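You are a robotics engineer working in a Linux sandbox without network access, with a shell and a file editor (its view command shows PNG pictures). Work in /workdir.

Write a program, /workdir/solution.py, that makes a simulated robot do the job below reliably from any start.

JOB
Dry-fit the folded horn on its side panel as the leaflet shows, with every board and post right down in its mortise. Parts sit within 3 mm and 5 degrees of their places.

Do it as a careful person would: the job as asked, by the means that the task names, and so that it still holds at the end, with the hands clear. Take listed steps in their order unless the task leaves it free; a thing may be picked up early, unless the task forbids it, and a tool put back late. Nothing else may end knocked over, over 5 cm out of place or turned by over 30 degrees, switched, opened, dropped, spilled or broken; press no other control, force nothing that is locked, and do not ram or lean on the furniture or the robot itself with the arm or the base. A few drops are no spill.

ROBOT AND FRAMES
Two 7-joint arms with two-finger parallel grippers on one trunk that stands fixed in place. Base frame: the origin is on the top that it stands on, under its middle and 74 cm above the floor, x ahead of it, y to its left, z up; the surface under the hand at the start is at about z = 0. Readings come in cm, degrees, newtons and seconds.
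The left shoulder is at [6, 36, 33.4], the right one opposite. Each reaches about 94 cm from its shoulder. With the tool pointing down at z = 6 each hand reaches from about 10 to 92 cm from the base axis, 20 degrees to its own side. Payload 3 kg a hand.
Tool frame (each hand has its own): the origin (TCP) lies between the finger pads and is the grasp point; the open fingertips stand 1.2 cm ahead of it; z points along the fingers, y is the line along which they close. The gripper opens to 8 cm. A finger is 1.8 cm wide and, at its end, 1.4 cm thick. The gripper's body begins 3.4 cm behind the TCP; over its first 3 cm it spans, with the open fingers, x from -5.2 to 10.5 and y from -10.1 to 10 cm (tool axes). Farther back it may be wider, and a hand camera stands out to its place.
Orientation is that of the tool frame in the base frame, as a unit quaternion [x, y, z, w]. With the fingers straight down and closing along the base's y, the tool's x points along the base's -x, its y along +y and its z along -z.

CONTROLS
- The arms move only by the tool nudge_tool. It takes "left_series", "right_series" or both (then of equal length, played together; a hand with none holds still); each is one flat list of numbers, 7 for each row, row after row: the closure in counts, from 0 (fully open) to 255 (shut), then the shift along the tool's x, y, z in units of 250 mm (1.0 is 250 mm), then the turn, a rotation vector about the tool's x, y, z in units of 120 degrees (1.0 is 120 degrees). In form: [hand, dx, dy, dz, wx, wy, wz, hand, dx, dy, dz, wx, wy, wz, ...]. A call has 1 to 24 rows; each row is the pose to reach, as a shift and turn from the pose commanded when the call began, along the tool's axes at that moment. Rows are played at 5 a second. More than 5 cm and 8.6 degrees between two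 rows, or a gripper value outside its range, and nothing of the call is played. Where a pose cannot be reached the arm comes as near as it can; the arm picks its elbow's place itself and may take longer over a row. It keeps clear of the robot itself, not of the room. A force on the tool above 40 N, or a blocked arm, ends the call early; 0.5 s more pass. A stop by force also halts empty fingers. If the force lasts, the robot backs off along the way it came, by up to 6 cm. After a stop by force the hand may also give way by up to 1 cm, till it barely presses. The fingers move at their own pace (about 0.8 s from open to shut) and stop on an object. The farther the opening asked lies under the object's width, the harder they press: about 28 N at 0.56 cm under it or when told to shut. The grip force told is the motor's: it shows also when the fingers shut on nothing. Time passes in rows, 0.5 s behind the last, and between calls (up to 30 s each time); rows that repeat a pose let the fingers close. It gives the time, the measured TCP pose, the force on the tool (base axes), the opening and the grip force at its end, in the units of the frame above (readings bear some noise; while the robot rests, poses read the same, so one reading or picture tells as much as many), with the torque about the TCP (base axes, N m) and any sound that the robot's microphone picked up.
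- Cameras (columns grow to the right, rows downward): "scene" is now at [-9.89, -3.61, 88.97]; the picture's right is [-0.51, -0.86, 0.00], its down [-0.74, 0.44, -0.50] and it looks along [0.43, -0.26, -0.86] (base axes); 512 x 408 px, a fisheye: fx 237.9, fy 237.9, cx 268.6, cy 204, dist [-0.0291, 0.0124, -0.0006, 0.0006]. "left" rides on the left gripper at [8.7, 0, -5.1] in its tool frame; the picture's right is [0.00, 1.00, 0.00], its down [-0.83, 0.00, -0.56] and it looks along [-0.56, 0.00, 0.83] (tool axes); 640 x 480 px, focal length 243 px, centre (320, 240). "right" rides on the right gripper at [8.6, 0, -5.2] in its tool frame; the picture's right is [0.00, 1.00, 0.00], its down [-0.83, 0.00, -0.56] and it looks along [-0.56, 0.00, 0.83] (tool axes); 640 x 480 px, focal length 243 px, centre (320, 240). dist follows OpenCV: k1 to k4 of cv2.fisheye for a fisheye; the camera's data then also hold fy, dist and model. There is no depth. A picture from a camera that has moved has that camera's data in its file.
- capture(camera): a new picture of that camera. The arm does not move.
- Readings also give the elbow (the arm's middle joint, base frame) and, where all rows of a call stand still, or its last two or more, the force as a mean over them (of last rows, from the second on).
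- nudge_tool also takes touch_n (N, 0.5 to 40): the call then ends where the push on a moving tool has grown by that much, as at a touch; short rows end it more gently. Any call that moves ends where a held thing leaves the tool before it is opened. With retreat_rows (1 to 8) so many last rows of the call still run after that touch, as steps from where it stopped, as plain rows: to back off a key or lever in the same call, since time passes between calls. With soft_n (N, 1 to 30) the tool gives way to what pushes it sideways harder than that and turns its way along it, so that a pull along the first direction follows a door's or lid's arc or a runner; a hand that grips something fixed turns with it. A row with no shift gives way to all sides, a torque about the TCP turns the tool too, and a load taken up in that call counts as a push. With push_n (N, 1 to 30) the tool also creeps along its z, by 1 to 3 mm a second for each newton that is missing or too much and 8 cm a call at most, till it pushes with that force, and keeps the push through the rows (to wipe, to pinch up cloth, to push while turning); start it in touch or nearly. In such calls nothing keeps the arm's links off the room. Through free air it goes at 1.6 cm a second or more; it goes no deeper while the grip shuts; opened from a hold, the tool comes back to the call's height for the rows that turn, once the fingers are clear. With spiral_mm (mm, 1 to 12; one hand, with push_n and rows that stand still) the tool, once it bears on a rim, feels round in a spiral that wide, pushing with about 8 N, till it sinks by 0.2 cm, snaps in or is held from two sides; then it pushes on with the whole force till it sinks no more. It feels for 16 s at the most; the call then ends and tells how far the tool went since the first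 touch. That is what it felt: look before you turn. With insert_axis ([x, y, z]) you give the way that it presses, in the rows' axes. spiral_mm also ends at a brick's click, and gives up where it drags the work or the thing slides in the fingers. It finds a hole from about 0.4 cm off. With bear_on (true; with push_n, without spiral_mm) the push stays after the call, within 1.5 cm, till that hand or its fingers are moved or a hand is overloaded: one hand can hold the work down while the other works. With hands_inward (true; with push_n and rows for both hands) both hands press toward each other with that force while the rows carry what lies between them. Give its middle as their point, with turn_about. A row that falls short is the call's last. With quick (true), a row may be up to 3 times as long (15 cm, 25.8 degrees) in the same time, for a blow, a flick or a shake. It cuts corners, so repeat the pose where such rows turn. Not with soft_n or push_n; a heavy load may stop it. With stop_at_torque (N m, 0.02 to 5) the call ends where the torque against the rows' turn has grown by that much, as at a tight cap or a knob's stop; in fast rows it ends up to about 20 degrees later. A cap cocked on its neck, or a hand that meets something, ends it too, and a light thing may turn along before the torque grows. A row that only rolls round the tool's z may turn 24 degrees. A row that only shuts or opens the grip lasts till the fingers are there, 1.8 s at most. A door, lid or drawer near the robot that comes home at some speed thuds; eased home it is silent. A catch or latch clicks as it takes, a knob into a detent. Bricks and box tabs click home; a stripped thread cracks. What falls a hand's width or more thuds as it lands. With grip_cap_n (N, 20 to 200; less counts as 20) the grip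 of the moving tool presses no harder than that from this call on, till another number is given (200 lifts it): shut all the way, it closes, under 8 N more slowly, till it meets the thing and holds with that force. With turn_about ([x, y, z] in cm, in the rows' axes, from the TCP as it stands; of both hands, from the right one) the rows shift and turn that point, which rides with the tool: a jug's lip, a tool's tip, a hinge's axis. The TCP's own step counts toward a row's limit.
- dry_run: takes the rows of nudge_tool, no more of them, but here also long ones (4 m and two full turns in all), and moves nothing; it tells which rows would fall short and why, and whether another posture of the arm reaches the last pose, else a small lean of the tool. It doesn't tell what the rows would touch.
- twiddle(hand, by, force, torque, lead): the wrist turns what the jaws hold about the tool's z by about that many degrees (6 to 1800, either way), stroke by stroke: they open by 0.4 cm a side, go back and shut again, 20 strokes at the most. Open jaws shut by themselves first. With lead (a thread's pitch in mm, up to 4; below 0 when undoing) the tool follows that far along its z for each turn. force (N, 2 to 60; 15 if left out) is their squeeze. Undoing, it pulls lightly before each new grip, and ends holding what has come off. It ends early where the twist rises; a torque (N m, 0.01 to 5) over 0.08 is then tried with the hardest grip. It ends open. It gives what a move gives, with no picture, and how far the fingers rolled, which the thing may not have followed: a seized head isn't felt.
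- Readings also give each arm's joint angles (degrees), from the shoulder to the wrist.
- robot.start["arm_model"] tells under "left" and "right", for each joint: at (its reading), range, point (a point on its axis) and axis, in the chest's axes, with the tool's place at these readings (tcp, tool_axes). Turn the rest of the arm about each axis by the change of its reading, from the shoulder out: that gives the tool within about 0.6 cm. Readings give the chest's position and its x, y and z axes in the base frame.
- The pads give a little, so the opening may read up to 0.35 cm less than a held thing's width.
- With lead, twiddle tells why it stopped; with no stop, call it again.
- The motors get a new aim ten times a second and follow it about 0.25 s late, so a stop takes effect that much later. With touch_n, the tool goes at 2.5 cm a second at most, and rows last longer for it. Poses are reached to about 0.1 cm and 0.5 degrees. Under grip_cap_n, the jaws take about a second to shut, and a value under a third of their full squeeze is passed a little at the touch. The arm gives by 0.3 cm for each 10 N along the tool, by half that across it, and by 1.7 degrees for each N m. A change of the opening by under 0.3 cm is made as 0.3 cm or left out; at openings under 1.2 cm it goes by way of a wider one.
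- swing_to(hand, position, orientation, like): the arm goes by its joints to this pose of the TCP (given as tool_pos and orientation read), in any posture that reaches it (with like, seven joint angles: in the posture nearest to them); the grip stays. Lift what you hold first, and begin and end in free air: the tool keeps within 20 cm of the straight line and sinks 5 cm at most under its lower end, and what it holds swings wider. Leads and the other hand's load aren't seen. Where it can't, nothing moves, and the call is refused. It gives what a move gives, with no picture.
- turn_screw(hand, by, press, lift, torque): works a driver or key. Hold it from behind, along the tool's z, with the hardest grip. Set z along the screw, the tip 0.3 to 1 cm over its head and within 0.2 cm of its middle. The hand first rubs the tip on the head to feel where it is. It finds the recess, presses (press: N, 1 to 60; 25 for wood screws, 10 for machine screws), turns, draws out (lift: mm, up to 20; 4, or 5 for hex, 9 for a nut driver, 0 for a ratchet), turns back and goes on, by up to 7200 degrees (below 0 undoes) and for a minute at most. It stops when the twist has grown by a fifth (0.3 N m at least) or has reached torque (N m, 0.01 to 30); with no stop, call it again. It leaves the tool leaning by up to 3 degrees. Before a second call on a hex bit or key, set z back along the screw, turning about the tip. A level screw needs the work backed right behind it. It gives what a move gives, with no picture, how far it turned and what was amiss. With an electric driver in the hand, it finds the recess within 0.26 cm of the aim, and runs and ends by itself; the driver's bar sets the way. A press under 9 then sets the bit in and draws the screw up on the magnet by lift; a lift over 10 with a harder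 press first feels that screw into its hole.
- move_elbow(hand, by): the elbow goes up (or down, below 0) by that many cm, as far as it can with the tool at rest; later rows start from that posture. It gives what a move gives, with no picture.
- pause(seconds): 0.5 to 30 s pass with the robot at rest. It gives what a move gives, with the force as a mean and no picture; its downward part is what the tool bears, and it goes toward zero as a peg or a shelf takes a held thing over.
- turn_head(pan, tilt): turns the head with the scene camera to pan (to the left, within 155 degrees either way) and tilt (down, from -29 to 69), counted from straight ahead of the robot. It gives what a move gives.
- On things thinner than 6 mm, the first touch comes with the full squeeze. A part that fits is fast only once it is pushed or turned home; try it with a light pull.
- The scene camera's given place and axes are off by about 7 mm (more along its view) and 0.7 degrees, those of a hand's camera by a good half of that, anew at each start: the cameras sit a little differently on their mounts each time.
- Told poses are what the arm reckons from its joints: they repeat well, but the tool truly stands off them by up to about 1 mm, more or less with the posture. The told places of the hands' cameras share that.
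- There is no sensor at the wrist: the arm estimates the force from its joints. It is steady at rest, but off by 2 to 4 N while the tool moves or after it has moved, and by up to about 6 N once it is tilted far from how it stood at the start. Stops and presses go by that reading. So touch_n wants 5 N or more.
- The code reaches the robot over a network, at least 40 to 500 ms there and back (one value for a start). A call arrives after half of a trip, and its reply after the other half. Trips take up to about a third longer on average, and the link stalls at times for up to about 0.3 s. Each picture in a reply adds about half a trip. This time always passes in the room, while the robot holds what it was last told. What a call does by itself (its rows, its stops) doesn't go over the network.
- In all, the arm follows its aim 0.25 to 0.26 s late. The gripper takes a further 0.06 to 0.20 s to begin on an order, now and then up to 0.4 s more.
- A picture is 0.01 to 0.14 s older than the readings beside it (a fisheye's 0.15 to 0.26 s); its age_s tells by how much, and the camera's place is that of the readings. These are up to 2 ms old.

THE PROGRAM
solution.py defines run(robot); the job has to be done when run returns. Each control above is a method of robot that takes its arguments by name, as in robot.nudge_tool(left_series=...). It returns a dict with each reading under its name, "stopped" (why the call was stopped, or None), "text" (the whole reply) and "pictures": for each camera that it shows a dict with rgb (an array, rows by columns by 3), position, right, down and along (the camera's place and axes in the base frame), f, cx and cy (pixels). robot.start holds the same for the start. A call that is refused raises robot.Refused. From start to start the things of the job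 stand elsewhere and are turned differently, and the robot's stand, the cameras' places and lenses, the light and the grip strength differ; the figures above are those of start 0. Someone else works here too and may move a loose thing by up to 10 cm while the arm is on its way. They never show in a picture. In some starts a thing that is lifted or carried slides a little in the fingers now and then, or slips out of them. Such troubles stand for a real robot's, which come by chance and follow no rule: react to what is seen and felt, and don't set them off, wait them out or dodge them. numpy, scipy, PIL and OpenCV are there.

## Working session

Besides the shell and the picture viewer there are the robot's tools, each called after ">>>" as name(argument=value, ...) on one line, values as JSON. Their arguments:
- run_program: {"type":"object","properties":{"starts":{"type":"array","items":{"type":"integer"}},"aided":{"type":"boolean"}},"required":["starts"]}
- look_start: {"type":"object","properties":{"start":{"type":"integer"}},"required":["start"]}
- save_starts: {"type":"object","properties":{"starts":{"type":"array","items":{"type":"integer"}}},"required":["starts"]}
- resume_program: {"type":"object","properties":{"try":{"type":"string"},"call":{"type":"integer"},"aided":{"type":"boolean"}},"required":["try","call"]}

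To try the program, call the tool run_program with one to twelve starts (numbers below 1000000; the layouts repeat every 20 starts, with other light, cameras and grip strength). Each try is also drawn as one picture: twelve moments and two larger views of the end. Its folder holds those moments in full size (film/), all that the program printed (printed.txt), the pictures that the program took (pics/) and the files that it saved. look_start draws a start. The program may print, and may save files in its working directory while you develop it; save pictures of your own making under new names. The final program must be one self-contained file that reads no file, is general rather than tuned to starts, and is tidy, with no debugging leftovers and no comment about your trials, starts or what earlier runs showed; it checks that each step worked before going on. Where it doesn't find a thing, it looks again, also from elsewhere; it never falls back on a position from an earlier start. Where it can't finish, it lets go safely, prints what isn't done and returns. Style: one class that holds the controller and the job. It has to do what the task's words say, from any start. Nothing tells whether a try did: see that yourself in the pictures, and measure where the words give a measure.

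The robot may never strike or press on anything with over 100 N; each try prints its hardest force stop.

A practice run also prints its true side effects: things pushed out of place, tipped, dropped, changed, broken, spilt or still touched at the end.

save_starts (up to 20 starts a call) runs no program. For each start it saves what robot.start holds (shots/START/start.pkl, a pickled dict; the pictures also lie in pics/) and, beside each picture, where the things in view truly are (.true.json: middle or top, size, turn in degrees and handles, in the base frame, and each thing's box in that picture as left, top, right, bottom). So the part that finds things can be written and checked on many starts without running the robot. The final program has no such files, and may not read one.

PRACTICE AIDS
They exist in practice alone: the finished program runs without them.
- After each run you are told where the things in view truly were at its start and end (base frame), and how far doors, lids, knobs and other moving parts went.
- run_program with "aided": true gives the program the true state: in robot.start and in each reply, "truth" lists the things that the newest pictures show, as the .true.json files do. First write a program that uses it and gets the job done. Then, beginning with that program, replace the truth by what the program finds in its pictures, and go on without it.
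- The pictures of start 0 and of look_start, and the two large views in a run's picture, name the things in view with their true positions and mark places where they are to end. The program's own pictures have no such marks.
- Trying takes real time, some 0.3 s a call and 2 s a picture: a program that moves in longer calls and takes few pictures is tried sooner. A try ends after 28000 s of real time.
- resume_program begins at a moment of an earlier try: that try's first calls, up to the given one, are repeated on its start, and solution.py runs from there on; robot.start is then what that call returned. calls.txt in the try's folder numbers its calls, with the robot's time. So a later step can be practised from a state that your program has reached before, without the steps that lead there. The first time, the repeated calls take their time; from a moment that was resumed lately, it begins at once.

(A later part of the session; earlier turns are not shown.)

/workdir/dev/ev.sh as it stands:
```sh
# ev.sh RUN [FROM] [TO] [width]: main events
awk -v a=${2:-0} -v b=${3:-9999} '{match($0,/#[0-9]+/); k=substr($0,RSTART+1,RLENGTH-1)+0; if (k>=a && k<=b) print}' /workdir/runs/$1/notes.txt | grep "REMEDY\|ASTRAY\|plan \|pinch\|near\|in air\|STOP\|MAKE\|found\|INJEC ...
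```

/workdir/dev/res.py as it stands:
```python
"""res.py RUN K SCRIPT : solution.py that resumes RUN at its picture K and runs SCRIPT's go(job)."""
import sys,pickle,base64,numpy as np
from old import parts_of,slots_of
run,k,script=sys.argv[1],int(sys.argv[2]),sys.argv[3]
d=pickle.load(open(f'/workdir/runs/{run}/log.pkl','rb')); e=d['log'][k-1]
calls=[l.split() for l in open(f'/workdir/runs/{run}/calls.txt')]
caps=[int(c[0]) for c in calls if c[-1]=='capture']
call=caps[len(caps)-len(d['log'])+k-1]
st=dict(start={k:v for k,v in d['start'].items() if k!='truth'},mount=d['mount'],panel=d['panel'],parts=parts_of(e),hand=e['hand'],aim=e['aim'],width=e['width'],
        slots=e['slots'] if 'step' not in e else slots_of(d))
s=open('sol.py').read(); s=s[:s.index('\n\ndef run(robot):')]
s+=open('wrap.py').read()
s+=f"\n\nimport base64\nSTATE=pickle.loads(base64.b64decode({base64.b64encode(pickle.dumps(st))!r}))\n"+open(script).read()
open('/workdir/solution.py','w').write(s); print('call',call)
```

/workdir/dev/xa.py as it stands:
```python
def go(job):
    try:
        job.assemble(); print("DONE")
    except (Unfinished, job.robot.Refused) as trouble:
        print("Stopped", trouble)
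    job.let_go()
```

```bash
cd /workdir/dev; ./ev.sh 039_start75 0 9999 100 | head -70; python3 res.py 035_start76 130 xa.py
```

```text
[#11] found spine [13.6 0.02 1.31 89.67 0.23 77.22] 0.95
[#11] REMEDY spine ('drag', 180, True)
[#11] STOP left drag row 10 (left hand): touch
[#11] STOP left drag row 4 (left hand): touch
[#11] STOP left drag row 3 (left hand): the force on the tool passed its limit at 40 N (the readings
[#22] found spine [ 12.55 0.08 0.44 -90.11 -0.06 88.22] 0.69
[#22] REMEDY spine ('drag', 180, True)
[#22] STOP right drag row 11 (right hand): touch
[#22] STOP right drag row 3 (right hand): touch
[#33] found spine [ 8.95 0.02 0.5 -92.9 -0.04 90.62] 0.95
[#33] REMEDY spine ('drag', 135, True)
[#33] STOP left drag row 12 (left hand): touch
[#33] STOP left drag row 4 (left hand): touch
[#44] found spine [ 8.42 1.08 0.46 -95.65 0.06 90.66] 0.93
[#44] REMEDY spine ('pinch', 'left', (2.0), (-4.0), (0.0), (1.0))
[#44] pinch spine left [ 7.19 -11.31 1.29 -95.65 0.06 0.66]
[#47] near [ 0.08 0.03 0.02 -0.39 -0.24 0.48] 0.97
[#47] pinched -0.24 7.45
[#48] in air [ 0.11 0.21 -0.01 -0.45] 0.79
[#49] plan spine right (180, 180, (0.5), 0, 2.7)
[#66] plan long divider left (180, 180, (0.0), 0, 2.7)
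[#72] plan medium divider right (180, 180, (-0.5), 15, 1.9)
[#78] plan short divider right (180, 180, (-2.5), 25, 1.5)
[#84] plan deflector left (0, 180, (0.0), 0, 2.7)
[#90] plan post right (300, 0, 0, 0, 2.7)
[#96] plan post left (330, 0, 0, 25, 2.3)
[#102] plan baffle right (0, 0, (-3.5), 0, 2.7)
[#108] plan baffle left (0, 180, (0.0), 0, 2.7)
[#114] plan end board right (180, 180, (-1.0), 0, 2.7)
[#121] ASTRAY
[#132] found end board [-0.21 25.76 0.22 -0. -0.27 89.34] 0.94
[#132] REMEDY end board ('pinch', 'left', (3.0), (9.0), (-1.0), (0.0))
[#132] pinch end board left [ 9.24 25.77 1.11 -0. -0.27 -0.66]
[#135] near [-0.01 -0.01 -0.1 -0.01 -0.05 0.26] 0.94
[#135] pinched -0.2 7.45
[#136] in air [-0.12 -0.21 -0.1 0.3 ] 0.82
[#137] plan end board right (0, 0, (4.0), 0, 2.7)
[#154] plan end board left (180, 0, (0.0), 0, 2.7)
call 424
```

```bash
cd /workdir; ls; ls dev; ls runs | tail -8; wc -l dev/sol.py solution.py
```

```text
dev
pics
runs
shots
solution.py
start0
ba0.py
ba1.npy
ba1.py
build.sh
clean.py
det.py
e.py
ed1.py
edlib.py
ev.sh
exp1.py
exp2.py
exp3.py
exp4.py
exp5.py
final_v6.py
flt.py
ik0.py
last.sh
lib0.py
mv.py
n.sh
old.py
plan0.py
raw.sh
res.py
rp.py
sol.py
sol_v1.py
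sol_v2.py
sol_v3.py
sol_v4.py
sol_v5a.py
sol_v5b.py
sol_v6.py
sol_v7a.py
stats.py
t_air.py
t_cal.py
t_col.py
t_dbg.py
t_dbg2.py
t_dbg3.py
t_drift.py
t_f3.py
t_face.py
t_find.py
t_find2.py
t_g.py
t_hand.py
t_hand2.py
t_ho.py
t_hover.py
t_panel.py
t_pin.py
t_plan.py
t_post.py
t_prof.py
t_pv.py
t_room.py
t_stock.py
t_surv.py
t_surv0.py
t_sw.py
t_wall.py
u.py
v1.py
wall.py
wrap.py
wrap_aided.py
x1.py
x2.py
xa.py
xd.py
xe.py
xl.py
xs.py
xt.py
035_start78
035_start79
035_start80
035_start81
036_start75
037_start75
038_start75
039_start75
  1698 dev/sol.py
  1835 solution.py
  3533 total
```

```bash
cd /workdir/dev; sed -n 1,420p sol.py
```

```text
"""Dry-fit the folded horn: set eight boards and two posts into the mortises of the side panel.

Lengths are in cm and angles in degrees; poses are 4 x 4 matrices. The panel's frame lies in the
middle of its top, x toward the spine's mortise. A part's frame lies in the middle of its foot,
x along the board and z up.
"""
import contextlib
import dataclasses
import functools
import itertools
from collections import Counter
from types import SimpleNamespace

import cv2
import numpy as np
from numpy.linalg import inv, norm
from scipy.optimize import least_squares
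from scipy.spatial import KDTree
from scipy.spatial.transform import Rotation

PANEL_SIZE = (22.0, 30.0, 1.5)
HEIGHT, THICKNESS, TENON, SHOULDER = 8.7, 0.9, 0.6, 2.0
POST_RADIUS, PIN_RADIUS = 0.9, 0.475
# Shading makes a lying post look slimmer by this much on each side.
SHADED_FLANK = 0.09
BAFFLE_HOLE = (5.4, 2.4)
RACK_FLOOR = -0.9
BACK_WALL, SIDE_WALL = 36.0, -50.0
# The racks, the panel and the two halves of the tray beside the kit: middle, half size and height over the panel's top.
PLATFORMS = (((0, 28), (14, 7.5), -0.3), ((0, -28), (14, 7.5), -0.3), ((0, 0), (11, 15), 0.0),
             ((0, 48.5), (14, 4.5), 0.5), ((0, 68.5), (14, 15.5), 2.3))
LENGTHS = {"spine": 26.6, "long divider": 16.4, "medium divider": 14.0, "short divider": 11.5,
           "deflector": 7.6, "post": 0.0, "baffle": 18.0, "end board": 20.6}
# The leaflet's steps in their order: the part and its mortise on the panel (x, y, turn).
STEPS = (
    ("spine", (9.85, 0.0, 90.0)),
    ("long divider", (-1.11, 5.95, 0.0)),
    ("medium divider", (2.26, 2.10, 5.0)),
    ("short divider", (-3.52, -3.57, 5.0)),
    ("deflector", (6.10, -10.10, 45.0)),
    ("post", (3.5, 9.9, 0.0)),
    ("post", (-5.5, -9.0, 0.0)),
    ("baffle", (-9.85, 4.32, 90.0)),
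    ("end board", (0.0, 13.85, 0.0)),
    ("end board", (0.0, -13.85, 0.0)),
)

HANDS = ("right", "left")
MIDDLE = np.array([[1, 0, 0, 0], [0, 1, 0, 0], [0, 0, 1, HEIGHT / 2], [0, 0, 0, 1.0]])
SQUARE = np.array([(-1, -1, 0), (1, -1, 0), (1, 1, 0), (-1, 1, 0)])
ROLLS = np.tile(np.eye(4), (49, 1, 1))
ROLLS[:, :3, :3] = Rotation.from_euler("x", np.linspace(-120, 120, 49)[:, None], degrees=True).as_matrix()
DOWN = np.diag([-1.0, 1.0, -1.0, 1.0])
GRIPPER = np.array([(0, -10, -3.4), (0, 10, -3.4), (10.5, 0, -3.4), (-5.2, 0, -3.4)])
WRIST = np.array([(0, 0, -12), (0, 0, -25)])
UNDERSIDE = np.array([(x, y, -3.4) for x in np.arange(-5.2, 10.5, 0.4) for y in np.arange(-10.2, 10.3, 0.6)
                      if abs(x) < 2.5 or abs(y) < 2.0])
BODY = np.vstack([UNDERSIDE - (0, 0, back) for back in (0, 1.5, 3, 4.5, 6)])
FINGERS = np.array([(x, share * back, z) for x in (-1.1, 0, 1.1) for share in (-1, -0.65, -0.3, 0.3, 0.65, 1)
                    for z, back in ((1.2, 1.4), (-0.45, 1.7), (-1.3, 2.05), (-2.1, 2.4), (-2.6, 2.4))])
PARK_AZIMUTH = {"right": 0.0, "left": 40.0}
PARK_RADIUS, PARK_HEIGHT = 40.0, {"right": 62.0, "left": 40.0}
GRIP_DEPTHS = (2.7, 2.3, 1.9, 1.5)
FINGER_GAPS = (0.6, 0.4, 0.22)
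CARRY_HEIGHT = 19.5
SLIDE_ROOM = 4.5
FULL_OPENING = 8.0
HAND_OVER_HEIGHT = 38.0
# Where the tool looks down from (ahead, aside, height, tilt): stations for a first look, and others for a second.
STATIONS = (((6, 0, 25, 25), (3, 7, 22, 25), (3, -7, 22, 25), (-3, 0, 24, 15)),
            ((9, 5, 19, 25), (9, -5, 19, 25), (0, -5, 20, 10), (0, 5, 20, 10)))
# Offsets (along, across) at which a tenon is tried in its mortise, one after the other.
TRIALS = ((0, 0), (0.2, 0), (-0.2, 0), (0.1, 0.18), (-0.1, -0.18), (0.1, -0.18), (-0.1, 0.18), (0.4, 0), (-0.4, 0),
          (0, 0.36), (0, -0.36), (0.3, 0.18), (-0.3, -0.18), (0.3, -0.18), (-0.3, 0.18), (0.6, 0), (-0.6, 0))
MOST_MOVES = 70


class Unfinished(Exception):
    """The job cannot be brought to its end."""


class Astray(Exception):
    """A part is not where it was taken to be."""


@dataclasses.dataclass(eq=False)
class Part:
    """A board or post: it stands in the mortise of step `seat`, stands in a rack, or has strayed.

    For the baffle, `opening` tells toward which end of its x axis the opening lies, once that is known.
    """
    name: str
    pose: np.ndarray
    seat: int = None
    stray: bool = True
    opening: int = 0
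    doubtful: bool = False


def frame(x=0.0, y=0.0, z=0.0, yaw=0.0, pitch=0.0, roll=0.0):
    pose = np.eye(4)
    pose[:3, :3] = Rotation.from_euler("ZYX", [yaw, pitch, roll], degrees=True).as_matrix()
    pose[:3, 3] = x, y, z
    return pose


def numbers(pose):
    """The inverse of frame()."""
    return np.r_[pose[:3, 3], Rotation.from_matrix(pose[:3, :3]).as_euler("ZYX", degrees=True)]


def twist(pose):
    return np.r_[pose[:3, 3], Rotation.from_matrix(pose[:3, :3]).as_rotvec(degrees=True)]


def apply(pose, points):
    return np.asarray(points, float) @ pose[:3, :3].T + pose[:3, 3]


def raised(pose, by, way=(0, 0, 1)):
    return frame(*np.multiply(way, by)) @ pose


def at_height(pose, z):
    return raised(pose, z - pose[2, 3])


def aloft(pose):
    return at_height(pose, max(CARRY_HEIGHT, pose[2, 3]))


def turned(pose, *change):
    """A part's pose after a shift and turn of its middle."""
    return pose @ MIDDLE @ frame(*change) @ inv(MIDDLE)


def lean(pose):
    return np.degrees(np.arccos(min(1, abs(pose[2, 2]))))


class HornFitter:
    def __init__(self, robot):
        self.robot = robot
        self.reading = robot.start
        self.aim = {hand: self.tool(hand) for hand in HANDS}
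        self.opening = dict.fromkeys(HANDS, FULL_OPENING)
        self.parked = dict.fromkeys(HANDS, False)
        self.mount = {hand: inv(self.tool(hand)) @ self.told_pose(robot.start["pictures"][hand]) for hand in HANDS}
        self.panel = {}
        self.parts, self.slots, self.tried = [], [], []
        self.last_feet, self.patience = {}, 1
        self.load = None
        self.arms = {}
        for hand in HANDS:
            model = robot.start["arm_model"][hand]
            chest = np.array(robot.start["chest position"])
            home = np.eye(4)
            home[:3, :3], home[:3, 3] = np.transpose(model["tool_axes"]), chest + model["tcp"]
            axes = np.array(model["axis"])
            self.arms[hand] = SimpleNamespace(
                at=np.array(model["at"]), limits=np.array(model["range"]), home=home,
                points=chest + model["point"], axes=axes / norm(axes, axis=1)[:, None],
                shoulder=(chest + model["point"][0])[:2], sense=np.sign(axes[0, 2]))

    # ---------------------------------------------------------------- reach

    @staticmethod
    def other(hand):
        return HANDS[hand == HANDS[0]]

    def forward(self, hand, joints):
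        """The tool's pose, and each joint's point and axis."""
        arm = self.arms[hand]
        turns = Rotation.from_rotvec(arm.axes * np.radians(joints - arm.at)[:, None]).as_matrix()
        chain, points, axes = np.eye(4), [], []
        for turn, point, axis in zip(turns, arm.points, arm.axes):
            points.append(apply(chain, point))
            axes.append(chain[:3, :3] @ axis)
            link = np.eye(4)
            link[:3, :3], link[:3, 3] = turn, point - turn @ point
            chain = chain @ link
        return chain @ arm.home, np.array(points), np.array(axes)

    def polar(self, hand, position):
        dx, dy = position[:2] - self.arms[hand].shoulder
        return np.hypot(dx, dy), np.degrees(np.arctan2(dy, dx))

    def wrist_roll(self, hand, pose):
        """About where the last joint stands at this pose."""
        arm = self.arms[hand]
        roll = arm.sense * (self.polar(hand, pose[:3, 3])[1] - numbers(pose @ DOWN)[3])
        low = arm.limits[6].mean() - 180
        return (roll - low) % 360 + low

    @staticmethod
    def intrusion(points):
        """How far these points (panel frame) reach into the room kept free before the leaflet and the two walls."""
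        x, y, z = np.transpose(points)
        leaflet = np.min([x - 15.2 - 0.58 * z, 25 - np.abs(y + 3), 27 - z], 0)
        return np.max([leaflet, x - BACK_WALL + 4, SIDE_WALL + 5 - y])

    def elbow_room(self, hand, joints):
        """How much nearer to the side wall the elbow may go from these joint angles."""
        if hand not in self.panel or joints is None:
            return np.inf
        return apply(inv(self.panel[hand]), self.forward(hand, joints)[1][2])[1] - SIDE_WALL - 15.5

    def solve(self, hand, joints, pose, free=slice(None)):
        """The joint angles that give this pose after the least motion of the free joints, or None."""
        joints = np.array(joints, float)
        for _ in range(25):
            tool, points, axes = self.forward(hand, joints)
            turn = Rotation.from_matrix(pose[:3, :3] @ tool[:3, :3].T).as_rotvec()
            error = np.r_[pose[:3, 3] - tool[:3, 3], 30 * turn]
            if norm(error) < 0.03:
                return joints
            jacobian = np.c_[np.cross(axes, tool[:3, 3] - points), 30 * axes].T[:, free]
            step = np.degrees(jacobian.T @ np.linalg.solve(jacobian @ jacobian.T + 0.5 * np.eye(6), error))
            joints[free] += step * min(1, 20 / np.abs(step).max())
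        return None

    def posture(self, hand, pose):
        """The joint angles that give this pose with the elbow tucked in, straight over the arm, or None."""
        azimuth = self.arms[hand].sense * self.polar(hand, pose[:3, 3])[1]
        return self.solve(hand, (azimuth, 0, 0, 140, 0, 40, self.wrist_roll(hand, pose)), pose, [0, 1, 3, 4, 5, 6])

    def reachable(self, hand, pose):
        """Whether the arm gets there with its elbow tucked in, clear of its limits and of what stands around the kit."""
        arm, other = self.arms[hand], self.arms[self.other(hand)]
        if any(norm(apply(pose, points)[:, :2] - shoulder, axis=1).min() < room for points, shoulder, room in (
                (GRIPPER, arm.shoulder, 13), (GRIPPER, other.shoulder, 13), (WRIST, other.shoulder, 21.5))):
            return False
        if any(self.intrusion(apply(inv(self.panel[hand]) @ pose, points)) > -room for points, room in ((GRIPPER, 0), (WRIST, 4))):
            return False
        joints, roll, (low, high) = self.posture(hand, pose), self.wrist_roll(hand, pose), arm.limits[6]
        return bool(joints is not None and 42 < joints[3] < arm.limits[3, 1] - 2.5 and joints[5] > -3 and abs(joints[4]) < 100
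                    and low + 8 < min(roll, joints[6]) and max(roll, joints[6]) < high - 8 and self.elbow_room(hand, joints) > 0)

    def route(self, hand, start, goal, load=None):
        """Poses from start to goal that keep off the shoulder, the leaflet and the wall, and turn the way the wrist can.

        load holds the corners of a carried part, in the tool's frame.
        """
        arm = self.arms[hand]
        a, b = numbers(start @ DOWN), numbers(goal @ DOWN)
        a[3], b[3] = self.wrist_roll(hand, start), self.wrist_roll(hand, goal)
        nearest = min(self.polar(hand, a)[0], self.polar(hand, b)[0]), max(self.polar(hand, a)[0], self.polar(hand, b)[0])
        outline = GRIPPER if load is None else np.vstack([GRIPPER, load])
        count = 1 + int(max(norm(b[:3] - a[:3]) / 2, np.abs(b[3:] - a[3:]).max() / 4))
        poses = []
        for share in np.arange(1, count) / count:
            now = a + (b - a) * share
            radius, azimuth = self.polar(hand, now)
            wanted = min(nearest[0] + 12 * min(share, 1 - share), nearest[1], 36.0)
            now[:2] = arm.shoulder + (now[:2] - arm.shoulder) * max(1, wanted / radius)
            now[3] = azimuth - arm.sense * now[3]
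            pose = frame(*now) @ DOWN
            if hand in self.panel:
                panel = self.panel[hand]
                for _ in range(12 * bool(arm.shoulder[1] - panel[1, 3] < SIDE_WALL + 33)):
                    if self.elbow_room(hand, self.posture(hand, pose)) > 1:
                        break
                    pose[:3, 3] += frame(yaw=azimuth)[:3, 0]
                corners = apply(inv(panel) @ pose, outline)
                excess = (corners[:, 0] - 13.5 - 0.5 * corners[:, 2]).max()
                pose[:3, 3] -= panel[:3, 0] * np.clip(excess, 0, 40 * min(share, 1 - share))
            poses.append(pose)
        return poses + [goal]

    # ---------------------------------------------------------------- motion

    def tool(self, hand):
        pose = np.eye(4)
        pose[:3, :3] = Rotation.from_quat(self.reading[hand + "_orientation"]).as_matrix()
        pose[:3, 3] = self.reading[hand + "_tool_pos"]
        return pose

    def width(self, hand):
        return self.reading[hand + "_width"]

    def holds(self, hand, width):
        return -0.35 < self.width(hand) - width < 0.25

    @staticmethod
    def rows(start, poses, step, turn=7.5):
        """Evenly spaced poses along the way from start through the given ones, `step` cm or `turn` degrees apart at most."""
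        knots = [start] + list(poses)
        legs = [twist(inv(a) @ b) for a, b in zip(knots, knots[1:])]
        ends = np.cumsum([0] + [max(norm(leg[:3]) / step, norm(leg[3:]) / turn, 1e-6) for leg in legs])
        rows = []
        for mark in np.linspace(0, ends[-1], int(np.ceil(ends[-1])) + 1)[1:]:
            index = min(np.searchsorted(ends, mark), len(legs)) - 1
            part = legs[index] * (mark - ends[index]) / (ends[index + 1] - ends[index])
            shift = frame(*part[:3])
            shift[:3, :3] = Rotation.from_rotvec(part[3:], degrees=True).as_matrix()
            rows.append(knots[index] @ shift)
        return rows

    def move(self, hand, poses, step=4.0, rest=1, **options):
        """Take the tool through the poses at `step` cm a row; tell whether it got there unhindered."""
        return self.play(hand, self.rows(self.aim[hand], poses, step) + [poses[-1]] * rest, **options)

    def play(self, hand, rows, **options):
        closure = round(255 * (1 - self.opening[hand] / FULL_OPENING))
        for first in range(0, len(rows), 23):
            batch = rows[first:first + 23]
            series = []
            for row in batch:
                change = twist(inv(self.aim[hand]) @ row)
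                series += [closure, *(change[:3] / 25).tolist(), *(change[3:] / 120).tolist()]
            self.reading = self.robot.nudge_tool(**{hand + "_series": series}, **options)
            self.aim[hand] = batch[-1]
            if self.reading["stopped"] or "out of reach" in self.reading["text"]:
                self.aim[hand] = self.tool(hand)
                return False
        return True

    def grip(self, hand, opening):
        self.opening[hand] = opening
        self.play(hand, [self.aim[hand]] * 3)

    def tuck(self, hand):
        """Bring the elbow back over the arm while the tool stays where it is, in free air."""
        pose = self.aim[hand]
        joints = self.posture(hand, pose)
        if joints is not None and pose[2, 3] > CARRY_HEIGHT - 2:
            with contextlib.suppress(self.robot.Refused):
                self.reading = self.robot.swing_to(hand=hand, position=pose[:3, 3].tolist(), like=joints.tolist(),
                                                   orientation=Rotation.from_matrix(pose[:3, :3]).as_quat().tolist())
                self.aim[hand] = self.tool(hand)

    def rows_before_tuck(self, hand, rows):
        """How many of the rows can be played before the elbow drifts too far aside, or toward the wall."""
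        joints = self.reading[hand + "_joint angles"]
        for count, (previous, row) in enumerate(zip([self.aim[hand]] + rows, rows)):
            drift, joints = abs(joints[2]), self.solve(hand, joints, row)
            if joints is None:
                break
            if previous[2, 3] > CARRY_HEIGHT - 2 and drift > 6 and (abs(joints[2]) > 40 or self.elbow_room(hand, joints) < 0):
                return count
        return len(rows)

    def cruise(self, hand, rows):
        """Play rows through free air, with a halt wherever the elbow has to be tucked in."""
        least = 0
        while rows:
            count = max(least, self.rows_before_tuck(hand, rows))
            if not self.play(hand, rows[:count]):
                return False
            rows, least = rows[count:], 2
            if rows:
                self.tuck(hand)
        return True

    def travel(self, hand, goal, height=0.0, load=None, step=4.0):
        """Go up to `height`, across and down to the goal."""
        start = self.aim[hand]
        over_start, over_goal = (at_height(pose, max(height, pose[2, 3])) for pose in (start, goal))
        poses = [over_start] + self.route(hand, over_start, over_goal, load) + [goal]
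        arrived = self.cruise(hand, self.rows(start, poses, step) + [goal])
        if abs(self.reading[hand + "_joint angles"][2]) > 20:
            self.tuck(hand)
        return arrived

    def park_pose(self, hand, z):
        azimuth = PARK_AZIMUTH[hand]
        return frame(*self.arms[hand].shoulder, z, azimuth) @ frame(PARK_RADIUS) @ DOWN

    def park(self, hand):
        if not self.parked[hand]:
            low = self.park_pose(hand, 34.0)
            start = at_height(self.aim[hand], max(self.aim[hand][2, 3], 22.0 if hand in self.panel else 34.0))
            poses = [start] + self.route(hand, start, low) + [self.park_pose(hand, PARK_HEIGHT[hand])]
            self.cruise(hand, self.rows(self.aim[hand], poses, 4.0))
            if abs(self.reading[hand + "_joint angles"][2]) > 10:
                self.tuck(hand)
            self.parked[hand] = True

    def engage(self, hand):
        """Give this hand the bench to itself."""
        self.park(self.other(hand))
        if self.parked[hand]:
            self.move(hand, [self.park_pose(hand, 34.0)], rest=0)
            self.parked[hand] = False

    # ---------------------------------------------------------------- pictures

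    def look(self, hand):
        return self.view_of(hand, self.robot.capture(camera=hand)["pictures"][hand])

    @staticmethod
    def told_pose(picture):
        pose = np.eye(4)
        axes = np.transpose([picture[key] for key in ("right", "down", "along")])
        pose[:3, :3], pose[:3, 3] = Rotation.from_matrix(axes).as_matrix(), picture["position"]
        return pose

    def view_of(self, hand, picture):
        tool = self.tool(hand)
        image = cv2.GaussianBlur(np.asarray(picture["rgb"], np.float32), (0, 0), 0.6)
        camera = tool @ self.mount[hand]
        return SimpleNamespace(image=image, f=picture["f"], centre=np.array([picture["cx"], picture["cy"]]), tool=tool,
                               camera=camera, eye=inv(self.panel.get(hand, np.eye(4))) @ camera, gap=self.width(hand) / 2)

    @staticmethod
    def project(view, camera, points):
        local = (points - camera[:3, 3]) @ camera[:3, :3]
        return view.centre + view.f * local[..., :2] / np.maximum(local[..., 2:], 1e-3)

    @staticmethod
    def blocked(eye, points, boxes):
        """Which points lie behind one of the boxes (low corner, high corner), seen from the eye."""
        rays = points - eye
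        rays = np.where(np.abs(rays) < 1e-9, 1e-9, rays)
        hidden = np.zeros(points.shape[:-1], bool)
        for low, high in boxes:
            a, b = (np.array(low) - eye) / rays, (np.array(high) - eye) / rays
            enter, leave = np.minimum(a, b).max(-1), np.maximum(a, b).min(-1)
            hidden |= (enter < leave) & (enter < 1) & (leave > 0)
        return hidden
```

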